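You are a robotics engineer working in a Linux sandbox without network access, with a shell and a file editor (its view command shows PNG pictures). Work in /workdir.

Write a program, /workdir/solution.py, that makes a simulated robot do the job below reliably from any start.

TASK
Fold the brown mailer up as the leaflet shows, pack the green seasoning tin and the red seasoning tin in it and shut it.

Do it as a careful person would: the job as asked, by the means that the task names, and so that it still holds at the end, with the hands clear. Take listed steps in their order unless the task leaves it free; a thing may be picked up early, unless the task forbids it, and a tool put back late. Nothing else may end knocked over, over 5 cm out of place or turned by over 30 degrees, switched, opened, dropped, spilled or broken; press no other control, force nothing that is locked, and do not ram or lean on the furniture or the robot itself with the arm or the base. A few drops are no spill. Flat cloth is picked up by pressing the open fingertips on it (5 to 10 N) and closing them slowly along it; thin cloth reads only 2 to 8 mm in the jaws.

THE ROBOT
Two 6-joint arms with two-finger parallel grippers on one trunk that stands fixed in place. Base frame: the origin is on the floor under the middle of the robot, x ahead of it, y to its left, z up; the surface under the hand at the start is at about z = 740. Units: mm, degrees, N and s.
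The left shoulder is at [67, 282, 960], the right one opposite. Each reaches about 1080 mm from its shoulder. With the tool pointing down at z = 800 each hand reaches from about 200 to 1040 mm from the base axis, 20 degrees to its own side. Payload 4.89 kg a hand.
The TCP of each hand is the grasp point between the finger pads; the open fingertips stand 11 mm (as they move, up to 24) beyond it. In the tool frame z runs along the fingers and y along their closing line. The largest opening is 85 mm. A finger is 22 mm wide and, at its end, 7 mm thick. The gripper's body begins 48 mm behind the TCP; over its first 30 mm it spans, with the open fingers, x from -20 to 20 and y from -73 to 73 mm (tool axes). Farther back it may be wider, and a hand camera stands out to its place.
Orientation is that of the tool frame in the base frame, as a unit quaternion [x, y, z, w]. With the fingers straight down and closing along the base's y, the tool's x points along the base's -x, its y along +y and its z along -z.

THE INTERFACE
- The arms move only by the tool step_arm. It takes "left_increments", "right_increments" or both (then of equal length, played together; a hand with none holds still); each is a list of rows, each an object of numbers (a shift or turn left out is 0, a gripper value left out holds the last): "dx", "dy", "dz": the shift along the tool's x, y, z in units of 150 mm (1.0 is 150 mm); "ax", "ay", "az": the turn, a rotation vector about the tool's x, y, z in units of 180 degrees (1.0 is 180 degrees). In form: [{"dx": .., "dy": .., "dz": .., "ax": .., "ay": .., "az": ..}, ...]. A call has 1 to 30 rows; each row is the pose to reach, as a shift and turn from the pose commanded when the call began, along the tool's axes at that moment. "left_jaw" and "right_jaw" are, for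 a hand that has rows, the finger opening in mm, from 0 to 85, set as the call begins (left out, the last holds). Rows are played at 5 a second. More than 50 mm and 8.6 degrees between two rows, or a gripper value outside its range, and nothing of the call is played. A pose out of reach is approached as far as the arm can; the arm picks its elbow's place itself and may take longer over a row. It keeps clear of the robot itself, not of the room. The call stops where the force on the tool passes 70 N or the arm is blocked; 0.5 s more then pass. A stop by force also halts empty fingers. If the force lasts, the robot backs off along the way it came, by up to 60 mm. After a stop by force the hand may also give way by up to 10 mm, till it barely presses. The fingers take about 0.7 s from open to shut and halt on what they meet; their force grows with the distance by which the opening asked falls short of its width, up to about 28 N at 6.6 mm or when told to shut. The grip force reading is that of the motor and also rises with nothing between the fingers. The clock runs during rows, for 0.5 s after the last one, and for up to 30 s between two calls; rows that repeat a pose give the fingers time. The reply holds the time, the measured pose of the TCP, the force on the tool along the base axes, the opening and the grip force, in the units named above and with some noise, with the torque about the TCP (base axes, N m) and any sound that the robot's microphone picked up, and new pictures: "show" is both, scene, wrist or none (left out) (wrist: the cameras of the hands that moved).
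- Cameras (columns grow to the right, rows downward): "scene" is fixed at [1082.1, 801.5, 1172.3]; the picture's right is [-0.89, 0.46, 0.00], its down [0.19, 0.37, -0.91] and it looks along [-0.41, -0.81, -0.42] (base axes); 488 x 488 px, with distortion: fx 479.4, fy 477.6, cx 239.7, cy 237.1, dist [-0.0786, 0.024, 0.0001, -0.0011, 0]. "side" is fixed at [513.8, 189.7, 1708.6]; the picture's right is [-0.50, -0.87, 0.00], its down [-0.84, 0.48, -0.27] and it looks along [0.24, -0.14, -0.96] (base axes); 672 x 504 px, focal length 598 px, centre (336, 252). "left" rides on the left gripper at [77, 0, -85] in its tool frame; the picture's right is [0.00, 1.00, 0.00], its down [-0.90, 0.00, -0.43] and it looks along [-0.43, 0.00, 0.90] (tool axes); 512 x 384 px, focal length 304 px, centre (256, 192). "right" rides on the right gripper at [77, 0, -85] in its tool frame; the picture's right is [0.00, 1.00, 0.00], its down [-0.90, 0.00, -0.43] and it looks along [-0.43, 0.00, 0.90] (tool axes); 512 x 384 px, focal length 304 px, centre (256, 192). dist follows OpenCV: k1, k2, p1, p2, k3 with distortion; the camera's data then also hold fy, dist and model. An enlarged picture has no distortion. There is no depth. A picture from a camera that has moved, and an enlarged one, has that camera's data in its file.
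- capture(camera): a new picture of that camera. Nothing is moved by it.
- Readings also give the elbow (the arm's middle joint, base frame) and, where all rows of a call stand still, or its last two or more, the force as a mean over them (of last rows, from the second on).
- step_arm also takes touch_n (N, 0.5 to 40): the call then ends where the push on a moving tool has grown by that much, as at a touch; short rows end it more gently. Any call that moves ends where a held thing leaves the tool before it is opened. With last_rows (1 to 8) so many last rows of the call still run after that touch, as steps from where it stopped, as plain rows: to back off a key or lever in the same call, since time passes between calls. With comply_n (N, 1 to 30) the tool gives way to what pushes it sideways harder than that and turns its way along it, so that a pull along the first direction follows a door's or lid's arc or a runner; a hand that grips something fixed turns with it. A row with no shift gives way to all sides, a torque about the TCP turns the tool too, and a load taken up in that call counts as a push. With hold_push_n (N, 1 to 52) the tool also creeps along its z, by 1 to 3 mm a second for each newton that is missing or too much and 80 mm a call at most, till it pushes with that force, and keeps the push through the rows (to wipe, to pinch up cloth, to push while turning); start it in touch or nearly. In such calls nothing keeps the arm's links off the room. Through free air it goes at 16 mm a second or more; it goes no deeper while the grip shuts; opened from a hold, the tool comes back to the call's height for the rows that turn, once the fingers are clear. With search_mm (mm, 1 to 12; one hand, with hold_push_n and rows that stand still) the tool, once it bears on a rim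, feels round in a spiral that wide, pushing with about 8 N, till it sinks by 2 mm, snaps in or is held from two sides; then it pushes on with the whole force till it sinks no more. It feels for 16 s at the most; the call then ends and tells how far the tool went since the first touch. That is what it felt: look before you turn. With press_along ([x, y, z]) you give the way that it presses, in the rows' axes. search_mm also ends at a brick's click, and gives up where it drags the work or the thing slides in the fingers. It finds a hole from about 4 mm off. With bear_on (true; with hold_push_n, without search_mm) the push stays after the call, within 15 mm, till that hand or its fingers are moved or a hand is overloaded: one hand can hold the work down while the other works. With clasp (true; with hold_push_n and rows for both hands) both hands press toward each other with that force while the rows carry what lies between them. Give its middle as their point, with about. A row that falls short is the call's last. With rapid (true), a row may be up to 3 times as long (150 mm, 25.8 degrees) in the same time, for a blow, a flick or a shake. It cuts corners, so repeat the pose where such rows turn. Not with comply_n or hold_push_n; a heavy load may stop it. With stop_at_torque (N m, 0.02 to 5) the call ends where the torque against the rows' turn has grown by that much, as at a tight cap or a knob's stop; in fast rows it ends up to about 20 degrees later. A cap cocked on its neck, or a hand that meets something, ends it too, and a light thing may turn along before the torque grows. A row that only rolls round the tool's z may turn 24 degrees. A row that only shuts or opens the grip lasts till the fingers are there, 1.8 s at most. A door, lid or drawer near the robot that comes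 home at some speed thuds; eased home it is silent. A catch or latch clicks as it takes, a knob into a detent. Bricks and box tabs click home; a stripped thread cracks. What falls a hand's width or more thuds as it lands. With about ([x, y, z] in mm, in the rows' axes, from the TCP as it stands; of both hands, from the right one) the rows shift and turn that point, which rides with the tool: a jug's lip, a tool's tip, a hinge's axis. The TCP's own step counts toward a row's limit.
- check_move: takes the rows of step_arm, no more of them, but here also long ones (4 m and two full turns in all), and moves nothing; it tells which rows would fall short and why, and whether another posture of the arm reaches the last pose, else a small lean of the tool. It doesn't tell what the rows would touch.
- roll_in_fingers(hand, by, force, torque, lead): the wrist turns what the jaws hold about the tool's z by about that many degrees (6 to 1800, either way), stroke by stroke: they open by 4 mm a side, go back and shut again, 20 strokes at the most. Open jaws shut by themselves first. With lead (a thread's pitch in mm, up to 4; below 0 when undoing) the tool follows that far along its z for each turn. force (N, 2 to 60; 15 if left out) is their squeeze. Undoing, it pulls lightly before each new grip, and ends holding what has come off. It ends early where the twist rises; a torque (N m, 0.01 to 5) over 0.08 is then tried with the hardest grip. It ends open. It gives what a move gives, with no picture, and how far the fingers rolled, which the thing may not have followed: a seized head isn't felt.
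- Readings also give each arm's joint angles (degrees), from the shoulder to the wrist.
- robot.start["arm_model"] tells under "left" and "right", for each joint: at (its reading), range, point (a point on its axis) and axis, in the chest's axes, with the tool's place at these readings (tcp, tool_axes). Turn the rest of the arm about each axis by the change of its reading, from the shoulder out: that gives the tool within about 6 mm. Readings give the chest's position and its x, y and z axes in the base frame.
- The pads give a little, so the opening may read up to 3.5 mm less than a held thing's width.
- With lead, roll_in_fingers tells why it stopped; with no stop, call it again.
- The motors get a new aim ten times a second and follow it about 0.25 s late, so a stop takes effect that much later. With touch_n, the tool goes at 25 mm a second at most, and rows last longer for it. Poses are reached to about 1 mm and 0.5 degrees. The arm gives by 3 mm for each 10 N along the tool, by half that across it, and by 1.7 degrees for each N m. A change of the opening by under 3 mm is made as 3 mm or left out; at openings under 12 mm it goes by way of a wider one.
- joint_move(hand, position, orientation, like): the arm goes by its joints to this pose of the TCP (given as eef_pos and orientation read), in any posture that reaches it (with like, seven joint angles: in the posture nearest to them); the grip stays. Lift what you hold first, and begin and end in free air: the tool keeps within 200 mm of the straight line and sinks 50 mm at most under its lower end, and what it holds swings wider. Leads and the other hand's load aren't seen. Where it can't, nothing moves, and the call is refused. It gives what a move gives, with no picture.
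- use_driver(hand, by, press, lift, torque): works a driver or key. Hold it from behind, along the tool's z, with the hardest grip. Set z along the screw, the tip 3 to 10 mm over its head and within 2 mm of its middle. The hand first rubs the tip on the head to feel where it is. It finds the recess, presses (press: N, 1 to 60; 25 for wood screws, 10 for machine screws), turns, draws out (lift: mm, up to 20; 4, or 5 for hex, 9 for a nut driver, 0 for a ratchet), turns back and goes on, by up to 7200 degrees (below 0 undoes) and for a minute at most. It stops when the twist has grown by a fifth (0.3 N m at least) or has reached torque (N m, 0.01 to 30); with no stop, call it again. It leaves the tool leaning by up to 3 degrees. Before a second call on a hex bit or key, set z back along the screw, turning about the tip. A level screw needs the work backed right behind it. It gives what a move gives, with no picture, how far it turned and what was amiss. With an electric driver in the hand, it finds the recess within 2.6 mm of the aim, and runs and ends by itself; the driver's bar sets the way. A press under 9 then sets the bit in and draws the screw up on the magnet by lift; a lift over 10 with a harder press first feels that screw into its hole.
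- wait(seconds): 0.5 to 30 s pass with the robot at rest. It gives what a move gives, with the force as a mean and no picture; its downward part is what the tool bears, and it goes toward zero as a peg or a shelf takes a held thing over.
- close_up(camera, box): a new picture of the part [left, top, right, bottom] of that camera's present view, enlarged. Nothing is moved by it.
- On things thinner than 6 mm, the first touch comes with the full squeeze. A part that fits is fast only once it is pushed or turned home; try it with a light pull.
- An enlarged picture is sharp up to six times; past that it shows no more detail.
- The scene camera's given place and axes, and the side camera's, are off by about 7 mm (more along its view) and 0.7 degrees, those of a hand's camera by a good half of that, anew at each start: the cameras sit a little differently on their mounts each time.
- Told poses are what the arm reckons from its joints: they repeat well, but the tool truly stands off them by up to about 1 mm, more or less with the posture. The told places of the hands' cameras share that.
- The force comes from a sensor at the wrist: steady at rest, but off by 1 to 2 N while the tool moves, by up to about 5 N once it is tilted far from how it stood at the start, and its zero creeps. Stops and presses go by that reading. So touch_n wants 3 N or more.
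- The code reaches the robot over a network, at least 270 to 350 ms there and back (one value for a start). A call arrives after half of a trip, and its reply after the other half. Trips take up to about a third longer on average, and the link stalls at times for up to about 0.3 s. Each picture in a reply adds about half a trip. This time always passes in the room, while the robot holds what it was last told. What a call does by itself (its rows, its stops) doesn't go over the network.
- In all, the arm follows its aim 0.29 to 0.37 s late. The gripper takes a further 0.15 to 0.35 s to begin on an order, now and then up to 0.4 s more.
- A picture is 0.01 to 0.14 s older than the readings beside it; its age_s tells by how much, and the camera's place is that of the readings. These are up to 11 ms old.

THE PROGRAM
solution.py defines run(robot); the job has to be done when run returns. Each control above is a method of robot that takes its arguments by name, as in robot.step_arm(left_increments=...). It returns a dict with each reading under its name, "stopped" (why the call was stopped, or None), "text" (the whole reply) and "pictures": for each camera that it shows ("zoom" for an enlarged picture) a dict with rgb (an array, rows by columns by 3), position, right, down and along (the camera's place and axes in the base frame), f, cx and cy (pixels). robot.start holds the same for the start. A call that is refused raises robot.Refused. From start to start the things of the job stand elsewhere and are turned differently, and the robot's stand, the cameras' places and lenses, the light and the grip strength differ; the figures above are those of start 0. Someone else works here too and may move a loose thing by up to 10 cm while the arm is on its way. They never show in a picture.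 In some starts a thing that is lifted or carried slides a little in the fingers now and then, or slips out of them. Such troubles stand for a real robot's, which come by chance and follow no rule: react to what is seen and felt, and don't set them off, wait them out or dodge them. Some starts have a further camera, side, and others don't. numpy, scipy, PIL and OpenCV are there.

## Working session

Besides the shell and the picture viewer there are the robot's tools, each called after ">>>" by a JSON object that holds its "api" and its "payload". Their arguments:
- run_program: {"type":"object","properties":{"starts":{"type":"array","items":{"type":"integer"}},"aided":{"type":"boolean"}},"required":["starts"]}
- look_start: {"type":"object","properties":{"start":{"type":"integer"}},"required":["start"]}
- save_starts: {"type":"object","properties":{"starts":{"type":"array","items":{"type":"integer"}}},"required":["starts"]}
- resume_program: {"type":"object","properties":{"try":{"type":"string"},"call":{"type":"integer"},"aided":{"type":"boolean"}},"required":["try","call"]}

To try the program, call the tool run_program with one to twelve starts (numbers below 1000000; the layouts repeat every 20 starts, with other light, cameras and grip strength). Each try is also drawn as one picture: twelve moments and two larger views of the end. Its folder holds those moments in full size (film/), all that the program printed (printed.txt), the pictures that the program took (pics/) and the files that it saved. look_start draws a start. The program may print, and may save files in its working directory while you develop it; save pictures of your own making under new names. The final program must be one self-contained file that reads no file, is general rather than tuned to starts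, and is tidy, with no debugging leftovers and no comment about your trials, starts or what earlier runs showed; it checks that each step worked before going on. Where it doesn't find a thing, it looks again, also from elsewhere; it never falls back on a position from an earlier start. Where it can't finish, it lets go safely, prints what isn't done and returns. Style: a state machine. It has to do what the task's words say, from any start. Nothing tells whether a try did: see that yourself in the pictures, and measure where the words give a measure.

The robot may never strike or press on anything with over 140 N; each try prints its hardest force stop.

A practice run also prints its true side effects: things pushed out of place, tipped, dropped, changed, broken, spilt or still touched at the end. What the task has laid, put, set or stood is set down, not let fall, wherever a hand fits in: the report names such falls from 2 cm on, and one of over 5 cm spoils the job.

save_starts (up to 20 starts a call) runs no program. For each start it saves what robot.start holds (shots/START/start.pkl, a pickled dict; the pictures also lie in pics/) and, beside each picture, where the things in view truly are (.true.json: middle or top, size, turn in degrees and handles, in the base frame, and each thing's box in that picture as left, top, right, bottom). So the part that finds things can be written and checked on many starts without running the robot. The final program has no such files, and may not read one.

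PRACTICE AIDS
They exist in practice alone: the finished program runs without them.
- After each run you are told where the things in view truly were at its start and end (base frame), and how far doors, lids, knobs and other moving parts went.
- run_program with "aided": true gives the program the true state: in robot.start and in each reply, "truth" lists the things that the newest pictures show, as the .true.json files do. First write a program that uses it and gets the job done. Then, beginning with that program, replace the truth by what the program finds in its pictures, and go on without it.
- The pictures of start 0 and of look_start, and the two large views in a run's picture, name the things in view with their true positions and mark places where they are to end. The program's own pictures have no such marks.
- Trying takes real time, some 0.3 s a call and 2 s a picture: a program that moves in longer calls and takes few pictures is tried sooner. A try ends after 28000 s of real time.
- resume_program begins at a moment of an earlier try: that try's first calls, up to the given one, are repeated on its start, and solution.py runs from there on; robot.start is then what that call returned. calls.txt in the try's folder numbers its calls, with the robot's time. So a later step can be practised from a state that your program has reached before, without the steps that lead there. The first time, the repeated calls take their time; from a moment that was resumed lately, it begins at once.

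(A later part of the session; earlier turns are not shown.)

```bash
cd /workdir && cat src/d_fit.py src/g_look.py
```

```text
# ---------------------------------------------------------------- fitting a thing's edges to pictures

class Sight:
    """The sharp lines of an image, sorted by their direction. Soft ones, like the wood's grain, are left out."""

    TURNS = 12

    def __init__(self, picture, image, grain):
        self.picture = picture
        image = image.reshape(image.shape[:2] + (-1,)).astype(np.float32)
        fine = image - cv2.GaussianBlur(image, (0, 0), 3).reshape(image.shape)
        down, right = np.gradient(fine, axis=(0, 1))
        ys, xs = np.mgrid[-7:8, -7:8]
        self.lines = np.zeros((self.TURNS,) + image.shape[:2], np.float32)
        for index, angle in enumerate(np.arange(self.TURNS) * 180 / self.TURNS):
            across, along = xs * cos(angle) + ys * sin(angle), ys * cos(angle) - xs * sin(angle)
            streak = np.exp(-along ** 2 / 20 - across ** 2).astype(np.float32)
            slope = (right * cos(angle) + down * sin(angle)).astype(np.float32)
            steady = cv2.filter2D(slope, -1, streak / streak.sum()).reshape(image.shape)
            energy = (steady ** 2).sum(2) + 0.3 * cv2.filter2D((slope ** 2).sum(2), -1, streak / streak.sum())
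            energy = cv2.GaussianBlur(energy, (0, 0), 1.0)
            level = np.log(energy + max(grain ** 2, 1.5 * np.median(energy[picture.open])))
            self.lines[index] = np.tanh(np.maximum(level - cv2.GaussianBlur(level, (0, 0), 4), 0) / 0.7) * picture.open

    def turns(self, normals):
        return np.round(np.arctan2(normals[:, 1], normals[:, 0]) / np.pi * self.TURNS).astype(int) % self.TURNS

    def read(self, turns, pixels):
        """The strength of the lines at pixels (n x any x 2) that run in the n directions."""
        places = [np.broadcast_to(turns[:, None], pixels.shape[:2]), pixels[..., 1] - 0.5, pixels[..., 0] - 0.5]
        return ndimage.map_coordinates(self.lines, places, order=1)


def along_outline(corners, spacing):
    """Points on an outline, and the directions out of it there."""
    corners = np.c_[corners, np.zeros(len(corners))]
    winding = np.sign(np.cross(corners, np.roll(corners, -1, 0))[:, 2].sum())
    points, outs = [], []
    for a, b in zip(corners, np.roll(corners, -1, 0)):
        count = round(np.linalg.norm(b - a) / spacing)
        points += [a + (b - a) * (k + 0.5) / count for k in range(count)]
        outs += [np.cross(unit(b - a), Z) * winding for _ in range(count)]
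    return np.array(points).reshape(-1, 3), np.array(outs).reshape(-1, 3)


class MailerFigure:
    """The mailer's cut edges, creases and slots. Its parts are the panels, and its joints are their creases."""

    NAMES = list(PANELS)

    def __init__(self):
        self.labels = np.full((1200, 1200), -1, np.int32)
        for index, name in enumerate(self.NAMES):
            cv2.fillPoly(self.labels, [np.round((np.array(PANELS[name][3]) + 300) * 2).astype(np.int32)], index)
        self.parents = np.array([self.NAMES.index(PANELS[name][0] or name) for name in self.NAMES])
        rows = []
        for index, name in enumerate(self.NAMES):
            points, outs = along_outline(PANELS[name][3], 6)
            for point, out, beyond in zip(points, outs, self.label(points + outs)):
                if beyond < 0 or self.parents[beyond] != index:
                    rows.append((index, point + CARD / 2 * Z, out, index and beyond == self.parents[index]))
        rows += [(0, vec(86 * a, y * b, 1.2 * CARD), X, False) for a in SIDES for b in SIDES for y in (20, 25, 31, 36)]
        self.part, self.points, self.outs, self.crease = (np.array(column) for column in zip(*rows))
        self.crease = self.crease.astype(bool)

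    def label(self, points):
        cells = np.clip((points[..., :2] + 300) * 2 + 0.5, 0, 1199).astype(int)
        return self.labels[cells[..., 1], cells[..., 0]]

    def parts(self, joints):
        return np.array(list(panel_poses(dict(zip(self.NAMES[1:], joints))).values()))

    def edges(self, parts, eye):
        """What an eye sees: the part of each point, its flat place, the edge's direction and its weight."""
        own, parent = parts[self.part], parts[self.parents[self.part]]
        points = (own[:, :3, :3] @ self.points[..., None])[..., 0] + own[:, :3, 3]
        view = ((eye - points)[:, None] @ own[:, :3, :3])[:, 0]
        beside = (parent[:, None, :3, 2] @ own[:, :3, :3])[:, 0]
        hollow = (view[:, 2] > 0) & ((view * beside).sum(1) > 0)
        corner = (Z + beside) / np.maximum(1 + beside[:, 2:], 0.8) * np.where(hollow, 1.0, -0.85)[:, None]
        face = np.outer(np.sign(view[:, 2]) * ((view * self.outs).sum(1) < 0), Z)
        flat = self.points + CARD / 2 * np.where(self.crease[:, None], corner, face)
        weights = np.where(self.crease, (beside[:, 2] < 0.8) * np.where(hollow, 0.4, 0.8), 1.0)
        backs = inverse(parts)
        ends, starts = place(backs, points), place(backs, eye[None])
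        part = (CARD / 2 - starts[..., 2]) / (ends[..., 2] - starts[..., 2] + 1e-9)
        indices = np.arange(len(parts))[:, None]
        hit = (self.label(starts + (ends - starts) * np.clip(part, 0, 1)[..., None]) == indices) & (part > 0)
        hit &= (part < 1 - 1.5 / np.linalg.norm(view, axis=1)) & (indices != self.part)
        seen = (weights > 0) & ~hit.any(0)
        return self.part[seen], flat[seen], np.cross(Z, self.outs)[seen], weights[seen]


class Slab:
    """The outline of a flat rigid thing, as it stands out from what is around it, and maybe a label on its top."""

    def __init__(self, size, radius, label=None):
        self.height = size[2]
        self.points, self.outs = along_outline(rounded(*size[:2], radius), 4)
        self.label = along_outline(rounded(*label, 0.1), 4) if label else (np.zeros((0, 3)), np.zeros((0, 3)))

    def parts(self, joints):
        return np.eye(4)[None]

    def edges(self, parts, eye):
        far = ((eye - self.points) * self.outs).sum(1) < 0
        points = np.vstack([self.points + np.outer(far * self.height, Z), self.label[0] + self.height * Z])
        outs = np.vstack([self.outs, self.label[1]])
        return np.zeros(len(points), int), points, np.cross(Z, outs), np.ones(len(points))


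def nudge(values):
    """The pose of a small shift and turn."""
    pose = shift(values[:3])
    pose[:3, :3] = Rotation.from_rotvec(np.radians(values[3:6])).as_matrix()
    return pose


class Fit:
    """Lays a figure over the lines of some sights.

    Its values are six changes of the pose, six of each hand's camera, and the figure's joints. Each is expected
    within its spread of where it began.
    """

    MISS = 0.25

    def __init__(self, sights, figure, pose, joints, spreads):
        self.sights, self.figure, self.base = sights, figure, pose
        self.expected, self.spreads = np.r_[np.zeros(18), joints], np.asarray(spreads, float)

    def pose(self, values):
        return self.base @ nudge(values)

    def viewer(self, sight, values):
        """The camera, seen from the thing."""
        first = 6 + 6 * HANDS.index(sight.picture.hand)
        return inverse(self.pose(values)) @ sight.picture.camera @ nudge(values[first:first + 6])

    def outline(self, sight, values, parts):
        """The visible edge points, with their pixels, the edges' normals in the picture and their weights."""
        camera = self.viewer(sight, values)
        part, flat, tangents, weights = self.figure.edges(parts, camera[:3, 3])
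        both = sight.picture.pixels(place(parts[part], np.stack([flat, flat + tangents], 1)), camera)
        run = both[:, 1] - both[:, 0]
        length = np.linalg.norm(run, axis=1) + 1e-9
        weights = weights * np.minimum(length / np.median(length), 1) if len(part) else weights
        return part, flat, both[:, 0], run[:, ::-1] * (1, -1) / length[:, None], weights

    def evidence(self, values):
        """For each part of the figure: how much of its edges is in sight, and how much of that is found."""
        parts = self.figure.parts(values[18:])
        shown, found = np.zeros((2, len(parts)))
        for sight in self.sights:
            part, _, pixels, normals, weights = self.outline(sight, values, parts)
            weights = weights * (sight.picture.sample(sight.picture.open, pixels) > 0.99)
            shown += np.bincount(part, weights, len(parts))
            found += np.bincount(part, weights * sight.read(sight.turns(normals), pixels[:, None])[:, 0], len(parts))
        return shown, found

    def merit(self, values):
        shown, found = self.evidence(values)
        doubt = ((values - self.expected)[6:] / np.maximum(self.spreads[6:], 1e-6)) ** 2
        return found.sum() - self.MISS * shown.sum() - 0.3 * doubt.sum()

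    def settle(self, values, widths, rigid=False):
        """Pull the edges onto the lines within ever smaller widths (pixels)."""
        free = np.flatnonzero(self.spreads[:18] if rigid else self.spreads)
        values, offsets = values.copy(), np.arange(-9.0, 10.0)
        for width in widths:
            parts = self.figure.parts(values[18:])
            trials = values + 0.05 * np.eye(len(values))[free]
            shapes = [self.figure.parts(trial[18:]) if index >= 18 else parts for index, trial in zip(free, trials)]
            stiffness = np.diag(self.spreads[free] ** -2.0)
            pull = stiffness @ (self.expected - values)[free]
            for sight in self.sights:
                part, flat, pixels, normals, weights = self.outline(sight, values, parts)
                window = np.exp(-0.5 * (offsets / width) ** 2)
                near = sight.read(sight.turns(normals), pixels[:, None] + offsets[:, None] * normals[:, None]) ** 2 * window
                weights = weights * near.sum(1) / (near.sum(1) + 0.6) / (3 + width ** 2)
                moved = [sight.picture.pixels(place(shape[part], flat[:, None])[:, 0], self.viewer(sight, trial))
                         for shape, trial in zip(shapes, trials)]
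                slopes = ((np.array(moved) - pixels) * normals).sum(2) / 0.05
                stiffness += slopes * weights @ slopes.T
                pull += slopes @ (weights * (near @ offsets) / (near.sum(1) + 1e-6)) * (1 + 1.5 / width ** 2)
            values[free] += np.linalg.solve(stiffness, pull)
        return values

    def sweep(self, values, index, angles):
        """The best of some angles for one joint."""
        trials = np.tile(values, (len(angles), 1))
        trials[:, index] = angles
        return max([values, *trials], key=self.merit)

    def elsewhere(self, values, reach, swing, count):
        """The likeliest places of the thing after it has been pushed over the table."""
        sight, parts = self.sights[0], self.figure.parts(values[18:])
        part, flat, pixels, normals, weights = self.outline(sight, values, parts)
        pick = slice(None, None, len(part) // 170 + 1)
        points, weights, camera = place(parts[part], flat[:, None])[pick, 0], weights[pick], self.viewer(sight, values)
        cell = 7 * np.linalg.norm(camera[:3, 3]) / sight.picture.f
        wide = (ndimage.maximum_filter(sight.lines, (1, 7, 7)) - 1.6 * self.MISS) * sight.picture.open
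        steps, yaws = np.arange(-(reach // cell), reach // cell + 1) * cell, np.arange(-swing, swing + 1, 3)
        shifts = np.stack(np.meshgrid(steps, steps, [0], indexing="ij"), -1).reshape(-1, 1, 3)
        scores = []
        for yaw in yaws:
            turned = place(turn(Z, yaw), points)
            tangents = place(turn(Z, yaw), (parts[part, :3, :3] @ self.figure.edges(parts, camera[:3, 3])[2][..., None])[pick, :, 0])
            run = sight.picture.pixels(turned + tangents, camera) - sight.picture.pixels(turned, camera)
            at = np.clip(sight.picture.pixels(turned + shifts, camera), 0, np.array(wide.shape[:0:-1]) - 1).astype(int)
            scores.append(wide[sight.turns(run[:, ::-1] * (1, -1)), at[..., 1], at[..., 0]] @ weights)
        scores = np.reshape(scores, (len(yaws), len(steps), len(steps)))
        peaks = np.argwhere(scores == ndimage.maximum_filter(scores, 3))
        peaks = peaks[np.argsort(-scores[tuple(peaks.T)])[:count]]
        return [values + np.r_[steps[a], steps[b], 0, 0, 0, yaws[yaw], np.zeros(len(values) - 6)] for yaw, a, b in peaks]

# ---------------------------------------------------------------- looking

class Eyes:
    """Takes pictures with the hands' cameras and finds the things in them."""

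    def __init__(self, rig):
        self.rig = rig
        self.mounts, self.grey = {}, {}
        for hand in HANDS:
            picture = Picture(hand, rig.readings["pictures"][hand], rig.pose(hand), [])
            self.mounts[hand] = inverse(picture.tcp) @ picture.told
            self.grey[hand] = np.zeros(3)
            self.lens = picture.f, picture.centre

    def capture(self, hand):
        data = self.rig.call("capture", camera=hand)["pictures"][hand]
        picture = Picture(hand, data, self.rig.pose(hand), [self.rig.balls(arm) for arm in HANDS])
        picture.balance(self.grey[hand])
        return picture

    def survey(self, views, blocks):
        """Pictures from high up, in directions (heading towards the hand's own side, tilt)."""
        pictures = []
        for hand in HANDS:
            self.rig.go_by(hand, max(1120 - self.rig.aim[hand][2, 3], 2) * Z)
        for hand in HANDS:
            side, own = self.rig.arms[hand].side, []
            for heading, tilt in views:
                ahead = vec(cos(heading), side * sin(heading), 0)
                pose = tool(vec(440, 310 * side, 1250) + 60 * ahead, ahead * sin(tilt) - Z * cos(tilt), -ahead, 85)
                self.rig.fly(hand, pose, blocks, jaw=85)
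                own.append(self.capture(hand))
            cast = neutral(own)
            self.grey[hand] = self.grey[hand] + cast
            for picture in own:
                picture.balance(cast)
            pictures += own
        return pictures

    def viewpoint(self, hand, points, wish, blocks, others):
        """A pose from which a hand's camera sees most of some points, best from the direction `wish`, and its merit."""
        rig, mount = self.rig, self.mounts[hand]
        middle, poses = (points.min(0) + points.max(0)) / 2, []
        tilts = (-75, -60, -45, -28, -12, 0, 11, 22)
        for bearing, tilt, far in itertools.product(range(0, 360, 20), tilts, (250, 320, 390, 460)):
            aside = vec(cos(bearing), sin(bearing), 0)
            pose = tool((0, 0, 0), -aside * sin(tilt) - Z * cos(tilt), aside)
            poses.append(shift(middle - place(pose @ mount, far * unit((0, -0.17, 1)))) @ pose)
        poses = np.array(poses)
        joints, room = rig.arms[hand].solve(poses)
        good = (room > 12) & (rig.clearance(hand, joints, rig.opening(hand), blocks, others) > 30)
        if not good.any():
            return None, -np.inf
        poses, joints = poses[good], joints[good]
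        cameras = poses @ mount
        local = place(inverse(cameras), points)
        pixels = local[..., :2] / np.maximum(local[..., 2:], 1) * self.lens[0]
        seen = (abs(pixels) < self.lens[1] - 22).all(2)
        own = hand_balls(rig.opening(hand))[:12]
        for centres, radii in ((place(inverse(mount), own[:, :3])[None], own[:, 3]),
                               (place(inverse(cameras), others[0]), others[1])):
            rays = local / np.linalg.norm(local, axis=2, keepdims=True)
            ahead = rays @ np.swapaxes(centres, 1, 2)
            seen &= ~((ahead > 0) & ((centres ** 2).sum(2)[:, None] - ahead ** 2 < radii ** 2)).any(2)
        away = cameras[:, :3, 3] - middle
        far = np.linalg.norm(away, axis=1)
        merit = (seen.mean(1) - 0.5 * np.linalg.norm(away / far[:, None] - unit(wish), axis=1) - far / 900
                 - abs(joints - rig.joints(hand)).max(1) / 1200)
        return poses[merit.argmax()], merit.max()

    def look(self, hands, points, wish, blocks, coming=None):
        """Take a picture of some points with the hand that gets the best view.

        `coming` holds the balls of the other arm at the poses that it is about to take.
        """
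        rig, views = self.rig, []
        for hand in hands:
            idle = other(hand)
            others = coming or rig.balls_at(idle, rig.aim[idle] if idle in rig.busy else rig.resting[idle])
            views.append((*self.viewpoint(hand, points, wish, blocks, others), hand))
        pose, _, hand = max(views, key=lambda view: view[1])
        if pose is None:
            raise Trouble("no hand gets a view of the work")
        rig.transfer(hand, pose, blocks)
        return self.capture(hand)

    def layout(self):
        """The table, the leaflet, the blank and the board. More pictures are taken until all are found."""
        pictures, blocks, missing = [], [], None
        for views in (((60, 15), (0, 22), (-55, 10)), ((-100, 0), (-25, 18), (30, 20), (100, 0))):
            pictures += self.survey(views, blocks)
            corner, sure = seek_table(Chart(pictures, TABLE, (650, 100), 900, 8))
            table = lying(corner)
            chart = Chart(pictures, TABLE + CARD, (650, 100), 950, 5, table)
            (leaflet, clear), (blank, plain) = seek_leaflet(chart, table), seek_blank(chart)
            board, white = seek_board(Chart(pictures, TABLE + BOARD[2], (650, 100), 750, 5, table))
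            scores = {"table": sure / 0.85, "leaflet": clear / 1.3, "blank": plain / 0.58, "board": white / 0.6}
            missing = [name for name, score in scores.items() if score < 1]
            if not missing:
                return table, lying(leaflet), blank, board
        raise Trouble("not found: " + ", ".join(missing))
```

```bash
cd /workdir && cat src/e_ways.py src/f_plan.py
```

```text
# ---------------------------------------------------------------- the hands' ways, in the mailer's frame
# All are written for a hand that works on the right side while the other holds from the left.

def sided(poses, side):
    """Poses as they are (side 1) or mirrored to the left side (side -1)."""
    return np.diag([side, 1, 1, 1]) @ np.asarray(poses) @ np.diag([1, side, 1, 1])


def flank(point, push, opening=20.0, lean=0.0):
    """The fingers' flat side looks along `push`, with its lower edge at a point."""
    return tool(point, push * sin(lean) - Z * cos(lean), -push, opening, x=-11)


def underside(hinge, out, length, angle):
    """A point on the lower face of a panel that is folded up by an angle."""
    return hinge + (out * cos(angle) + Z * sin(angle)) * length + (out * sin(angle) - Z * cos(angle)) * CARD / 2


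def pusher(panel, spot, tilt, bearing):
    """Shut fingers that lean against a spot of a panel's outer face; the bearing runs from the right to the front."""
    normal, point = -panel[:3, 2], place(panel, spot)
    up = vec(cos(bearing) * sin(tilt), -sin(bearing) * sin(tilt), cos(tilt))
    pose = tool(point, -up, np.cross(np.cross(up, Z), -up))
    corners = [(x, side * y, z) for x in (-11, 11) for side in (-1, 1) for y, z in ((6.5, 24.2), (13, 12))]
    return shift(-normal * ((place(pose, corners) - point) @ normal).min()) @ pose


def astride(x, z, y=18.0, tilt=0.0, lean=36.0, opening=0.0, twist=90.0):
    """The leading fingertip is at (x, y, z); twisted by 90 degrees, the fingers close across the side wall."""
    pose = turn(X, lean) @ turn(Y, tilt) @ turn(Z, -twist) @ tool((0, 0, 0), -Z, X, opening)
    tip = place(pose, (-11 * cos(twist), opening / 2 * sin(twist), tip_reach(opening)))
    return shift(vec(x, y, z) - tip) @ pose


def slanted(x, y, tilt, camera):
    """Shut fingers that come down on the card from the left."""
    return tool((x, y, CARD), vec(sin(tilt), 0, -cos(tilt)), camera * Y, y=-6.5 * camera)


class Hold:
    """How one hand keeps the mailer in place: its pose, its opening, and how it comes and goes."""

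    def __init__(self, pose, opening, force, back, rise=10.0):
        self.pose, self.opening, self.force = pose, opening, force
        self.near = shift(rise * Z) @ pose
        self.entry = self.near @ shift(0, 0, -back)


HOLDS = {
    "floor": Hold(slanted(-45, 25, 50, 1), 0, 35, 50),
    "lid": Hold(slanted(-35, 160, 50, -1), 0, 35, 50),
    "flap": Hold(tool((-152, 0, CARD), vec(sin(55), 0, -cos(55)), Z, 70, x=-11), 70, 32, 40),
    "inside": Hold(slanted(-45, -12, 38, -1), 0, 35, 130),
    "wall": Hold(sided(astride(80, 24, opening=20), -1), 20, 35, 80, rise=0),
    "edge": Hold(tool((-94.8, -5, 66), vec(sin(28), 0, -cos(28)), -X, 50, x=-3), 50, 30, 40),
}
WALL_GRIP = sided(astride(90, 24), -1)


class Edge:
    """A free edge of the flat blank that is pushed up to start a crease."""

    def __init__(self, hinge, out, length, angle, force):
        self.hinge, self.out, self.length, self.angle, self.force = vec(*hinge, CARD / 2), out, length, angle, force

    def at(self, angle, beyond=0.0, above=0.0):
        return flank(underside(self.hinge, self.out, self.length + beyond, angle) + above * Z, -self.out)


EDGES = {"front": Edge((-35, -54), -Y, 63, 42, 16), "tuck": Edge((-20, 221.5), Y, 56, 42, 16),
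         "side": Edge((160, 0), X, 63.5, 60, 12)}


def behind(angle, radius, lean):
    """Under the lid, which takes the back wall along."""
    return flank((-30, 54 + radius * cos(angle), CARD / 2 + radius * sin(angle)), -Y, lean=lean)


def on_wall(end, angle, off=0.0):
    """Against the back wall (end 1) or the front wall (end -1) at a fold angle."""
    lean = np.clip((135 - angle) * 0.75, 0, 50) if end > 0 else np.clip((115 - angle) * 0.5, 10, 25)
    return flank(underside(vec(-30, 54 * end, CARD / 2), end * Y, 50, angle) + off * end * Y, -end * Y, lean=lean)


UNDER_LID = ([flank((-30, y, z), -Y, lean=lean) for y, z, lean in
              ((286, 22, 0), (283, 10, 20), (273, 10, 20), (270, 14, 25), (265, 20, 30))]
             + [behind(angle, 205, 30) for angle in (8, 12, 16, 20)])
LID_OVER = ([behind(angle, 200, 30) for angle in (25, 35, 45)]
            + [behind(angle, 196, np.clip(125 - angle, 0, 30)) for angle in range(55, 136, 10)])
UNDER_FRONT = [flank((-30, -y, z), Y, lean=lean) for y, z, lean in
               ((128, 20, 0), (124, 8, 15), (112, 9, 18), (107, 14, 22), (98, 22, 25), (88, 32, 25))]


def ear_way(end, wall=88.0):
    """Round an ear of the back wall (end 1) or the front wall (end -1), from bent back to well folded in."""
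    if end > 0:
        steps = ((-48, 42, -45, 17), (-25, 42, -45, 17), (5, 42, -38, 17), (30, 40, -20, 17), (60, 37, 5, 19),
                 (90, 33, 30, 23), (120, 28, 50, 27), (145, 25, 68, 29), (162, 25, 72, 29))
    else:
        steps = ((-48, 30, 80, 17), (-25, 30, 80, 17), (5, 30, 70, 17), (30, 30, 50, 17), (60, 28, 25, 19),
                 (90, 25, 0, 23), (120, 23, -15, 28), (145, 22, -20, 30), (165, 22, -22, 30))
    name = ("back ear" if end > 0 else "front ear", 1)
    return [pusher(panel_poses({"front": wall, "back": wall, name: angle})[name],
                   (126 if angle < 70 else 123, end * (54 + height), 0), tilt, bearing)
            for angle, tilt, bearing, height in steps]


def raised(angle):
    """Under the side flap, which goes up as a whole."""
    part = np.clip((angle - 22) / 38, 0, 1)
    return astride(86.3 + 120 * cos(angle), 120 * sin(angle) - 24, -14 * part, 18, 12 * part, 20, twist=0)


SIDE_UP = ([astride(x, 7.5, 0, 15, 0, 20, twist=0) for x in (230, 215)]
           + [raised(angle) for angle in (18, 22, 27, 33, 40, 50, 60, 70, 78)])
ROLL = [(astride(*step), step[-1]) for step in
        ((104, 96, -12, 25, 14, 20), (80, 92, -10, 30, 16, 20), (66, 90, -8, 30, 18, 60), (43, 80, -4, 30, 20, 60),
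         (40, 68, 0, 22, 25, 60), (46, 52, 8, 12, 31, 50), (58, 37, 18, 3, 38, 37), (67, 27, 26, 0, 44, 28))]
SQUEEZE = astride(91, 27, 26, lean=44)
BOXED = {"front": 90, "back": 90,
         **{(name, side): 90 for name in ("front ear", "back ear", "outer", "top", "inner") for side in (-1, 1)}}
SHUT = {**BOXED, "lid": 90, "tuck": 90, ("wing", 1): 90, ("wing", -1): 90}


def wing_way(lid):
    steps = ((-25, 45, -28), (0, 45, -25), (30, 45, -8), (60, 45, 12), (90, 42, 35), (120, 40, 52), (150, 40, 62),
             (178, 40, 68))
    return [pusher(panel_poses({**BOXED, "lid": lid, ("wing", 1): angle})["wing", 1], (115.3, 167, 0), tilt, bearing)
            for angle, tilt, bearing in steps]


def on_tuck(lid, tuck, opening=3.0):
    """The fingers have the tuck flap between them."""
    panel = panel_poses({**BOXED, "lid": lid, "tuck": tuck})["tuck"]
    return panel @ tool((20, 243.5, CARD / 2), vec(-sin(25), -cos(25), 0), vec(cos(25), -sin(25), 0), opening)


TUCK_OVER = ((-15, 50), (-30, 80), (-40, 105), (-45, 120))


def on_lid(lid, back, lean, opening):
    """The rear fingertip is on the lid, `back` from the tuck flap's crease."""
    point = place(panel_poses({**BOXED, "lid": lid})["lid"], (20, 221.5 - back, 0))
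    return tool(point - vec(0, cos(lean), sin(lean)) * opening / 2, vec(0, sin(lean), -cos(lean)), X, opening)


LID_DOWN = ((-24, 18, -20, 85), (0, 20, -15, 85), (20, 22, -15, 85), (40, 22, -15, 85))
TUCK_IN = ((40, 22, -15, 44), (44, 24, 0, 44), (46, 30, 12, 44), (48, 38, 18, 44), (58, 38, 22, 44), (66, 37, 24, 44))
LID_HOME = ((68, 30, 15, 70), (75, 22, 0, 70), (82, 22, 0, 70), (87, 22, 0, 70), (90, 22, 0, 70), (92, 22, 0, 70))
TIN_GRIP = tool((0, 3, 5 + 11 * sin(15)), vec(0, sin(15), -cos(15)), -Y, TIN[0])


def tin_rest(side, above=0.0, y=5.5):
    """Where a tin is set down: tilted, so that the hand stays clear of the side wall."""
    return shift(side * 37, y, CARD + above + TIN[0] / 2 * sin(14)) @ turn(Y, -side * 14)


def tin_way(side):
    """The tin's way into the box, between the wings and under the tuck flap."""
    return [shift(0, -70, 90), shift(0, -10, 80), shift(0, 0, 70), shift(0, 1, 30), tin_rest(side, 8, y=2), tin_rest(side, 6)]


FLOOR_PRESS = tool((0, -8, CARD), -Z, -Y, 80)
BOARD_PRESS = tool((0, 0, BOARD[2]), -Z, -Y, 70)
HALF_TURN = turn(Z, 180)


# ---------------------------------------------------------------- where to work

def outline_of(folds):
    """Points along the edges of all panels."""
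    points = []
    for name, pose in panel_poses(folds).items():
        corners = np.c_[PANELS[name][3], np.zeros(len(PANELS[name][3]))]
        for a, b in zip(corners, np.roll(corners, 1, 0)):
            points += list(place(pose, np.linspace(a, b, int(np.linalg.norm(b - a) / 35) + 1, endpoint=False)))
    return np.array(points)[np.unique(np.round(np.array(points) / 14), axis=0, return_index=True)[1]]


BOARD_OUTLINE = np.array([(x, y, 5) for x in np.linspace(-60, 60, 5) for y in np.linspace(-95, 95, 7)])


def board_block(spot):
    return block(lying(spot), (*-BOARD[:2] / 2, 0), (*BOARD[:2] / 2, BOARD[2] + TIN[2]))


class Stage:
    """What a step needs: a hold, unbroken ways for the working hand, and the table under some points.

    `moving` is how costly it is to move the mailer just before this stage; with None it stays where it is.
    """

    def __init__(self, hold, ways, folds, moving, on_table=()):
        self.hold_name, self.hold, self.ways, self.moving = hold, HOLDS.get(hold), ways, moving
        self.work = np.concatenate(ways)
        self.held = np.array([self.hold.pose, self.hold.entry]) if hold else np.zeros((0, 4, 4))
        points = [(x, y) for x in (-93, 93) for y in (-54, 54)] + list(on_table)
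        if hold:
            points.append(place(self.hold.pose, 20 * Z)[:2])
        self.on_table = np.c_[points, np.zeros(len(points))]
        shape = hand_balls(30)
        hands = place(np.concatenate([self.work, self.held]), shape[:, :3]).reshape(-1, 3)
        self.outline = outline_of(folds)
        balls = np.vstack([np.c_[hands, np.resize(shape[:, 3], len(hands))], np.c_[self.outline, 0 * self.outline[:, 0]]])
        self.low = balls[balls[:, 2] - balls[:, 3] < 60]


def make_stages():
    walls = {"front": 90, "back": 90, "tuck": 20}
    half = {**walls, **{name: 90 for name in BOXED if name[1] == -1}}
    boxed = {**BOXED, "tuck": 20}
    stroke = {name: [edge.at(0, 7, 6), edge.at(edge.angle)] for name, edge in EDGES.items()}
    ears = [ear_way(1)[::2], ear_way(-1)[::2]]
    side = [stroke["side"], [SIDE_UP[0], SIDE_UP[-1]] + [ROLL[k][0] for k in (0, 3, 5, 7)] + [SQUEEZE @ shift(0, 0, -90)]]
    lid = [on_lid(*LID_DOWN[0]) @ shift(0, 0, -40), on_lid(*LID_DOWN[-1]), on_lid(*TUCK_IN[-1]), on_lid(*LID_HOME[-1])]
    return {
        "crease front": Stage("floor", [stroke["front"]], {}, None, [(-35, -125)]),
        "crease tuck": Stage("lid", [stroke["tuck"]], {}, 2.0, [(-20, 286)]),
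        "back": Stage("flap", [[UNDER_LID[1], UNDER_LID[4], LID_OVER[2], LID_OVER[7], LID_OVER[-1]],
                               [on_wall(1, 58, 45), on_wall(1, 110), on_wall(1, 156)]], {}, 2.0),
        "front": Stage("flap", [[UNDER_FRONT[1], UNDER_FRONT[-1], on_wall(-1, 72), on_wall(-1, 156)]], walls, 2.5),
        "first ears": Stage("inside", ears, walls, 2.5),
        "first side": Stage("inside", side, walls, 3.0, [(232, 0)]),
        "second ears": Stage("wall", ears, half, 0.8),
        "second side": Stage("wall", side, half, 0.8, [(232, 0)]),
        "second wing": Stage("wall", [wing_way(0)[::2] + wing_way(0)[-1:]], boxed, 0.8),
        "first wing": Stage("wall", [wing_way(0)[::2] + wing_way(0)[-1:]], boxed, 0.8),
        "tuck": Stage("wall", [[on_tuck(0, 20) @ shift(0, 0, -50)] + [on_tuck(*step) for step in TUCK_OVER[1::2]]], boxed, 1.0),
        "pack": Stage(None, [np.array([tin_way(1)[0], tin_rest(1), tin_rest(-1)]) @ TIN_GRIP], boxed, 1.2),
        "shut": Stage("edge", [lid], boxed, None),
    }


STAGES = make_stages()


def travel(a, b):
    """The effort of sliding the mailer from each of the spots a to each of the spots b."""
    far = np.linalg.norm(a[:, None, :2] - b[None, :, :2], axis=2)
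    turned = abs(wrap(a[:, None, 2] - b[None, :, 2]))
    return np.where(far + turned < 1, 0, 1 + far / 400 + turned / 60)


class Planner:
    """Chooses where the board waits, and for each stage where the mailer lies and which hand works on which side."""

    def __init__(self, arms, table, leaflet):
        self.arms, self.table, self.blocks = arms, table, room_blocks(table, leaflet)
        self.random = np.random.default_rng(1)
        grid = np.mgrid[250:1000:25, -800:800:25].reshape(2, -1).T.astype(float)
        self.grid = grid[inland(table, np.c_[grid, np.full(len(grid), TABLE)]) > 55]

    def reach(self, hand, poses, blocks, opening=30.0):
        """The room that one arm has at poses (any shape x 4 x 4), with its joints and balls."""
        shape = hand_balls(opening)
        joints, room = self.arms[hand].solve(poses)
        centres, radii = self.arms[hand].balls(joints, shape)
        links = slice(len(shape), None)
        room = np.min([room, (distance(centres, blocks) - radii).min(1),
                       (centres[:, links, 2] - radii[links]).min(1) - TABLE,
                       (distance(centres[:, :len(shape)], [TRUNK]) - shape[:, 3]).min(1)], axis=0)
        size = poses.shape[:-2]
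        return room.reshape(size), joints.reshape(size + (6,)), centres.reshape(size + (-1, 3)), radii

    def margin(self, stage, hand, side, spots):
        """The least room (about mm) that a stage has with the mailer at each spot."""
        boxes = lying(spots)
        margin = inland(self.table, place(boxes, stage.on_table * (side, 1, 1))).min(1) + 5
        for arm, pose in [(hand, pose) for pose in stage.work] + [(other(hand), pose) for pose in stage.held]:
            left = margin > 0
            margin[left] = np.minimum(margin[left], self.arms[arm].solve(boxes[left] @ sided(pose, side))[1])
        left = margin > 0
        if not left.any():
            return margin
        boxes = boxes[left]
        room, joints, centres, radii = self.reach(hand, boxes[:, None] @ sided(stage.work, side), self.blocks)
        jumps = abs(np.diff(joints[..., 5], axis=1)) > 180
        jumps[:, np.cumsum([len(way) for way in stage.ways])[:-1] - 1] = False
        limits = [margin[left], room.min(1), np.where(jumps.any(1), -99, 99),
                  distance(place(boxes, stage.outline * (side, 1, 1)), self.blocks).min(1)]
        if stage.hold:
            room, _, holder, _ = self.reach(other(hand), boxes[:, None] @ sided(stage.held, side), self.blocks)
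            fingers, rest = slice(0, -len(Arm.LINK_BALLS) - 2), slice(-len(Arm.LINK_BALLS) - 2, None)
            limits += [room.min(1), apart(centres[:, :, rest], radii[rest], holder[:, :1], radii).min(1),
                       apart(centres[:, :, fingers], radii[fingers], holder[:, :1, rest], radii[rest]).min(1)]
        margin[left] = np.min(limits, axis=0)
        return margin

    def off_board(self, stage, side, spots, board):
        """How far a stage keeps from the board."""
        points = place(lying(spots), stage.low[:, :3] * (side, 1, 1))
        return (distance(points, [board_block(board)]) - stage.low[:, 3]).min(1) - 10

    def slide(self, outline, start, goal, blocks, margin=22.0):
        """Spots, close together, that lead a thing over the table from start to goal; None if there is no way."""
        goal = vec(*goal[:2], start[2] + wrap(goal[2] - start[2]))
        stops = np.linspace(start, goal, 4)[1:3] + (self.random.normal(0, 1, (900, 2, 3)) * self.random.uniform(0, 1, (900, 1, 1))
                                                    * (170, 170, 0.4 * abs(goal[2] - start[2]) + 8))
        stops[0] = np.linspace(start, goal, 4)[1:3]
        ways = np.concatenate([np.tile(start, (900, 1, 1)), stops, np.tile(goal, (900, 1, 1))], 1)
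        ways = ways[np.argsort(np.linalg.norm(np.diff(ways, axis=1) * (1, 1, 3), axis=2).sum(1))]

        def room(spots):
            poses = lying(spots)
            points = place(poses, outline)
            return np.min([distance(points, blocks).min(-1), points[..., 0].min(-1) - 100,
                           inland(self.table, poses[..., :3, 3]) - 45], axis=0)

        given, parts = room(np.array([start, goal])), np.linspace(0, 1, 13)[1:, None]
        for batch in np.array_split(ways, 30):
            dense = (batch[:, :-1, None] * (1 - parts) + batch[:, 1:, None] * parts).reshape(len(batch), -1, 3)
            off = np.linalg.norm((dense[:, :, None] - (start, goal)) * (1, 1, 3), axis=3)
            good = (room(dense) >= np.minimum(margin, (given - 1 + 0.04 * off).min(2))).all(1)
            if good.any():
                return np.vstack([start, dense[good.argmax()]])
        return None

    def parkings(self, board):
        """Places for the board, far from the two arms' common ground, each with a hand that reaches the tins there."""
        spots = np.c_[self.grid, np.full(len(self.grid), board[2])]
        points = place(lying(spots), BOARD_OUTLINE)
        free = (inland(self.table, points).min(1) > 8) & (distance(points, self.blocks).min(1) > 25)
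        spots, found = spots[free], []
        for hand in HANDS:
            grips = [[shift(0, y, BOARD[2]) @ turn(Z, yaw) @ TIN_GRIP for yaw in (90, -90)] for y in (-50, 50)]
            grips = np.array(grips + [[BOARD_PRESS, HALF_TURN @ BOARD_PRESS]])
            room = self.reach(hand, lying(spots)[:, None, None] @ grips, self.blocks, 76)[0].max(2).min(1)
            left = spots[room > 25]
            while len(left):
                found.append((left[np.linalg.norm(left[:, :2] - board[:2], axis=1).argmax()], hand))
                left = left[np.linalg.norm(left[:, :2] - found[-1][0][:2], axis=1) > 110]
        return [(spot, hand) for spot, hand in found if 150 < np.linalg.norm(spot[:2] - board[:2]) < 700]

    def sequence(self, spots, margins, blank, first):
        """The cheapest choice of a spot, a hand and a side for each stage, if this side is rolled first."""
        cost, trail = 1.5 * travel(blank[None], spots)[0], []
        for name, margin in margins.items():
            sides = [first] if name.startswith("first") else [-first] if name.startswith("second") else SIDES
            roles = [(hand, side) for hand, side in margin if side in sides]
            choices = np.array([margin[role] for role in roles])
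            best, before = choices.max(0), np.arange(len(spots))
            if STAGES[name].moving:
                cheap, good = np.argsort(cost)[:80], np.flatnonzero(best > 3)
                total = cost[cheap, None] + STAGES[name].moving * travel(spots[cheap], spots[good])
                better = total.min(0) < cost[good]
                before[good[better]], cost[good[better]] = cheap[total.argmin(0)][better], total.min(0)[better]
            cost = cost + np.where(best > 3, 3 * (1 - np.minimum(best, 40) / 40) ** 2 + 20 / np.clip(best, 1, 40), np.inf)
            trail.append((name, roles, choices, before))
        stations, index = {}, cost.argmin()
        for name, roles, choices, before in reversed(trail):
            stations[name] = (spots[index], *roles[choices[:, index].argmax()], choices[:, index].max())
            index = before[index]
        return cost.min(), stations

    def plan(self, blank, board):
        """Returns the board's parking spot and, for each stage, (spot, working hand, side, margin)."""
        near = np.max([np.linalg.norm(self.grid - arm.base[:2], axis=1) for arm in self.arms.values()], axis=0) < 950
        spots = np.array([(x, y, yaw) for x, y in self.grid[near] for yaw in range(-180, 180, 15)])
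        margins = {name: {role: self.margin(stage, *role, spots) for role in itertools.product(HANDS, SIDES)}
                   for name, stage in STAGES.items()}
        off_home = distance(place(lying(spots), outline_of(SHUT)), [board_block(board)]).min(1) - 5
        margins["shut"] = {role: np.minimum(margin, off_home) for role, margin in margins["shut"].items()}
        plans = []
        for parking, hand in self.parkings(board):
            left = {name: {} for name in STAGES}
            for name, (worker, side) in itertools.product(STAGES, margins["shut"]):
                if name != "pack" or worker == hand:
                    margin = left[name][worker, side] = margins[name][worker, side].copy()
                    near = (margin > 3) & (np.linalg.norm(spots[:, :2] - parking[:2], axis=1) < 480)
                    margin[near] = np.minimum(margin[near], self.off_board(STAGES[name], side, spots[near], parking))
            for first in SIDES:
                cost, stations = self.sequence(spots, left, blank, first)
                if np.isfinite(cost):
                    plans.append((cost + np.linalg.norm(parking[:2] - board[:2]) / 500, parking, stations))
        for _, parking, stations in sorted(plans, key=lambda entry: entry[0]):
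            box = block(lying(stations["shut"][0]), (-95, -56, 0), (95, 56, 68))
            slides = ((BOARD_OUTLINE, board, parking, panel_blocks(lying(blank), {})),
                      (outline_of({}), blank, stations["crease front"][0], [board_block(parking)]),
                      (BOARD_OUTLINE, parking, board, [box]))
            if all(self.slide(outline, a, b, self.blocks + extra) is not None for outline, a, b, extra in slides):
                return parking, stations
        raise Trouble("there is no place on the table where both hands can work on the mailer")
```

```bash
cd /workdir && sed -n 1,290p src/h_job.py
```

```text
# ---------------------------------------------------------------- the job

COLOURS = ("green", "red")


class Job:
    """The state machine. A state does its step, checks it, and raises Trouble if it has to be tried again."""

    TRIES = 4

    def __init__(self, robot):
        self.rig = Rig(robot)
        self.eyes = Eyes(self.rig)
        self.planner = self.table = self.box = self.board = self.home = self.parking = self.stations = None
        self.folds, self.locked, self.tins, self.packed = {}, [], {}, {}
        self.holding = None
        self.states = [
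            ("survey the table", self.survey),
            ("move the board aside", self.park_board),
            ("calibrate the cameras on the blank", self.calibrate),
            ("crease the front wall", lambda: self.crease("crease front", "front")),
            ("crease the tuck flap", lambda: self.crease("crease tuck", "tuck")),
            ("fold the back wall up", self.fold_back),
            ("fold the front wall up", self.fold_front)]
        for which in ("first", "second"):
            self.states += [
                (f"fold the {which} back ear in", lambda which=which: self.fold_ear(which + " ears", 1)),
                (f"fold the {which} front ear in", lambda which=which: self.fold_ear(which + " ears", -1)),
                (f"crease the {which} side", lambda which=which: self.crease(which + " side", "side")),
                (f"roll the {which} side over", lambda which=which: self.roll_side(which + " side"))]
        self.states += [
            ("fold one wing in", lambda: self.fold_wing("second wing")),
            ("fold the other wing in", lambda: self.fold_wing("first wing")),
            ("fold the tuck flap", self.fold_tuck),
            ("pack the green tin", lambda: self.pack("green")),
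            ("pack the red tin", lambda: self.pack("red")),
            ("shut the lid", self.shut),
            ("put the board back", self.return_board)]

    def run(self):
        state, tries = 0, 0
        while state < len(self.states):
            name, action = self.states[state]
            try:
                action()
                print("done:", name)
                state, tries = state + 1, 0
            except Trouble as trouble:
                print(f"trouble ({name}): {trouble}")
                tries += 1
                self.calm_down()
                if tries == self.TRIES:
                    self.give_up(state)
                    break
        self.clear_hands()

    def calm_down(self):
        """After trouble, free a hand that is pushing on something."""
        for hand in HANDS:
            force = self.rig.force(hand)
            if hand not in self.rig.busy and np.linalg.norm(force) > 12:
                self.rig.move(hand, shift(12 * unit(force)) @ self.rig.aim[hand])
                self.rig.aim[hand] = self.rig.pose(hand)

    def give_up(self, state):
        undone = [name for name, _ in self.states[state:]]
        if self.home is not None and len(undone) > 1:
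            try:
                self.return_board()
                undone.pop()
            except Trouble as trouble:
                print("trouble (put the board back):", trouble)
        print("NOT DONE:", "; ".join(undone))

    def clear_hands(self):
        try:
            self.release()
            for hand in HANDS:
                self.rig.rest(hand, self.blocks())
        except Trouble as trouble:
            print("NOT DONE: take the hands away:", trouble)

    # ------------------------------------------------ what is where

    def blocks(self, mailer=True, board=True):
        blocks = list(self.planner.blocks) if self.planner else []
        if mailer and self.box is not None:
            blocks += panel_blocks(self.box, self.folds)
        if board and self.board is not None:
            blocks.append(board_block(self.board))
        return blocks

    def see_mailer(self, hands=HANDS, loose=(), side=0, coming=None):
        """Look at the mailer; the folds named in `loose` may be far from what is expected."""
        wish = self.box[:3, :3] @ vec(0.2 * side, -0.4, 1)
        picture = self.eyes.look(hands, place(self.box, outline_of(self.folds)), wish, self.blocks(), coming)
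        return self.measure_mailer(picture, loose)

    def measure_mailer(self, picture, loose=()):
        """Returns how far the mailer is from where it was thought to be."""
        before = self.box
        self.box, self.folds = self.eyes.mailer(picture, self.box, self.folds, loose)
        far, turned = gap(before, self.box)
        return far + 2 * turned

    def see_board(self, hands=HANDS):
        picture = self.eyes.look(hands, place(lying(self.board), BOARD_OUTLINE * 1.5), Z, self.blocks())
        self.board = self.eyes.board(picture, self.board)
        return picture

    def fold(self, name):
        return self.folds.get(name, 0.0)

    def survey(self):
        self.table, leaflet, blank, self.board = self.eyes.layout()
        self.planner = Planner(self.rig.arms, self.table, leaflet)
        self.box = lying(blank)
        self.see_mailer()
        self.see_board()
        self.parking, self.stations = self.planner.plan(spot_of(self.box), self.board)

    def calibrate(self):
        """Both cameras look at the blank from all sides, which tells how they sit on their mounts."""
        self.bring_mailer("crease front")
        pictures = []
        for hand, bearing in itertools.product(HANDS, (0, 90, 180, 270)):
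            points = place(self.box, outline_of(self.folds))
            pictures.append(self.eyes.look([hand], points, vec(cos(bearing), sin(bearing), 1.8), self.blocks()))
            if self.measure_mailer(pictures[-1]) > 25:
                raise Trouble("the blank was moved")
        self.box = self.eyes.calibrate(pictures, self.box)

    # ------------------------------------------------ moving things over the table

    def next_leg(self, way, grips, opening, blocks, longest):
        """The hand and the grip that take a thing farthest along a way, and that part of the way."""
        lengths = np.cumsum(np.linalg.norm(np.diff(way, axis=0, prepend=way[:1]) * (1, 1, 3), axis=1))
        way, best = way[:max(2, np.searchsorted(lengths, longest))], None
        for hand, grip in itertools.product(HANDS, grips):
            poses = np.concatenate([lying(way[:1]) @ grip @ shift(0, 0, -90), lying(way) @ grip])
            room, joints, _, _ = self.planner.reach(hand, poses, blocks, opening)
            count = np.cumprod((room > 8) & (abs(np.diff(joints[:, 5], prepend=joints[0, 5])) < 90)).sum() - 1
            merit = count + min(room[:count + 1].min(), 40) / 50 if count > 1 else 0
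            if merit and (best is None or merit > best[0]):
                best = (merit, hand, grip, way[:count])
        if best is None:
            raise Trouble("neither hand can move the thing on")
        return best[1:]

    def drag(self, hand, grip, opening, leg, gain, force, moved):
        """Press on a thing and draw it along; the fingers slip on it, so they go farther by the gain."""
        rig, slip = self.rig, (gain - 1) * (leg - leg[0])
        poses = lying(leg + slip - slip[-1] / 2) @ grip
        rig.transfer(hand, shift(95 * Z) @ poses[0], self.blocks(), jaw=opening)
        if moved(hand):
            return False
        rig.go(hand, shift(10 * Z) @ poses[0])
        if not rig.touch(hand, 18, force=4):
            raise Trouble("the fingers met nothing to drag")
        poses[:, 2, 3] = rig.aim[hand][2, 3]
        stop = rig.push(hand, np.concatenate([[rig.aim[hand]] * 3, poses[1:]]), force, -Z, step=15, angle=3)
        rig.move(hand, shift(95 * Z) @ rig.aim[hand])
        rig.aim[hand] = rig.pose(hand)
        if stop:
            raise Trouble(f"the drag was stopped: {stop}")
        return True

    def move_board(self, goal):
        self.release()
        for _ in range(8):
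            if np.linalg.norm(self.board[:2] - goal[:2]) < 12 and abs(wrap(2 * (self.board[2] - goal[2]))) < 14:
                return
            blocks = self.blocks(board=False)
            way = self.planner.slide(BOARD_OUTLINE, self.board, vec(*goal[:2], self.board[2] + wrap(2 * (goal[2] - self.board[2])) / 2), blocks)
            if way is None:
                raise Trouble("there is no free way for the board")
            hand, grip, leg = self.next_leg(way, [BOARD_PRESS, HALF_TURN @ BOARD_PRESS], 70, blocks, 700)

            def moved(hand):
                before, self.board = self.board, self.eyes.board(self.eyes.capture(hand), self.board)
                return np.linalg.norm((self.board - before) * (1, 1, 1.5)) > 7

            if self.drag(hand, grip, 70, leg, 1.0, 12, moved):
                self.home = leg[0] if self.home is None else self.home
                self.board = leg[-1]
                self.see_board([hand])
        raise Trouble("the board does not get to its place")

    def park_board(self):
        self.move_board(self.parking)

    def return_board(self):
        self.release()
        self.see_board()
        self.move_board(self.home)

    def carry(self, hand, grip, leg):
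        """Take the box along by a finished side wall."""
        side = 1 if grip[0, 3] < 0 else -1
        self.hold("wall", hand, side, bear=False)
        self.rig.rest(other(hand), self.blocks())
        self.rig.unload(hand)
        self.rig.go(hand, shift(2 * Z) @ lying(leg[1:]) @ inverse(self.box) @ self.rig.aim[hand], step=15, angle=4)
        self.box = lying(leg[-1])
        self.rig.bear(hand, HOLDS["wall"].force)

    def bring_mailer(self, name):
        """Move the mailer to the spot of a stage, unless the stage has room enough where it is."""
        goal, hand, side, planned = self.stations[name]
        gain = 1.25
        for _ in range(16):
            here = spot_of(self.box)
            margin = min(self.planner.margin(STAGES[name], hand, side, here[None])[0],
                         self.planner.off_board(STAGES[name], side, here[None], self.board)[0])
            off = np.linalg.norm(vec(*(here - goal)[:2], 3 * wrap(here[2] - goal[2])))
            if off < 9 or off < (45 if self.locked else 22) and margin > min(planned - 10, 12):
                return
            blocks = self.blocks(mailer=False)
            way = self.planner.slide(outline_of(self.folds), here, goal, blocks)
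            if way is None:
                raise Trouble("there is no free way for the mailer")
            if self.locked:
                self.carry(*self.next_leg(way, [sided(WALL_GRIP, -wall) for wall in self.locked], 20, blocks, 900))
                continue
            self.release()
            flat = self.fold("back") < 30
            grips = [FLOOR_PRESS] + ([turn(Z, angle) @ FLOOR_PRESS for angle in (90, 180, 270)] if flat else [])
            mover, grip, leg = self.next_leg(way, grips, 80, blocks, 230 if flat else 130)
            if self.drag(mover, grip, 80, leg, gain, 15, lambda hand: self.measure_mailer(self.eyes.capture(hand)) > 12):
                self.box = lying(leg[-1])
                self.see_mailer([mover])
                asked, went = (leg[-1] - leg[0])[:2], (spot_of(self.box) - leg[0])[:2]
                if np.linalg.norm(asked) > 60:
                    gain = np.clip(gain * (asked @ asked) / max(asked @ went, 1), 1.0, 1.6)
        raise Trouble("the mailer does not get to its place")

    # ------------------------------------------------ holding the mailer

    def hold(self, name, hand, side, bear=True):
        """Have a hand hold the mailer, for work on the given side, while the other hand watches."""
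        rig, hold = self.rig, HOLDS[name]
        if self.holding == (name, hand, side):
            if bear and rig.force(hand)[2] < 0.6 * hold.force:
                rig.bear(hand, hold.force)
            return
        self.release()
        for _ in range(4):
            entry, pose = self.box @ sided([hold.entry, hold.pose], side)
            rig.transfer(hand, entry, self.blocks(), jaw=hold.opening)
            rig.busy.add(hand)
            try:
                moved = self.see_mailer([other(hand)], side=side, coming=rig.balls_at(hand, [entry, pose]))
            finally:
                rig.busy.discard(hand)
            if moved < 12:
                break
        else:
            raise Trouble("the mailer does not stay in one place")
        self.holding = (name, hand, side)
        rig.busy.add(hand)
        try:
            rig.go(hand, self.box @ sided([hold.entry, hold.near], side), step=20)
            if name == "wall":
                rig.go(hand, [self.box @ sided(WALL_GRIP, side)] * 6, jaw=0)
                met = 6 < rig.opening(hand) < 13
            else:
                met = rig.touch(hand, 18) and abs(rig.pose(hand)[2, 3] - (self.box @ hold.pose)[2, 3]) < 5
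            if not met:
                raise Trouble(f"the {hand} hand missed its hold")
            if bear:
                rig.bear(hand, hold.force)
        except Trouble:
            self.release()
            raise
        self.measure_mailer(self.eyes.capture(other(hand)))

    def release(self):
        if self.holding:
            (name, hand, side), rig = self.holding, self.rig
            rig.rest(other(hand), self.blocks())
            self.holding = None
            rig.busy.discard(hand)
            rig.unload(hand)
            if name == "wall":
                rig.go(hand, [self.box @ sided(HOLDS[name].pose, side)] * 4, jaw=HOLDS[name].opening)
            rig.go(hand, self.box @ sided([HOLDS[name].near, HOLDS[name].entry], side), step=25)

    def prepare(self, name):
        """Get a stage ready. Returns the working hand, its side, and a function that places its ways."""
```

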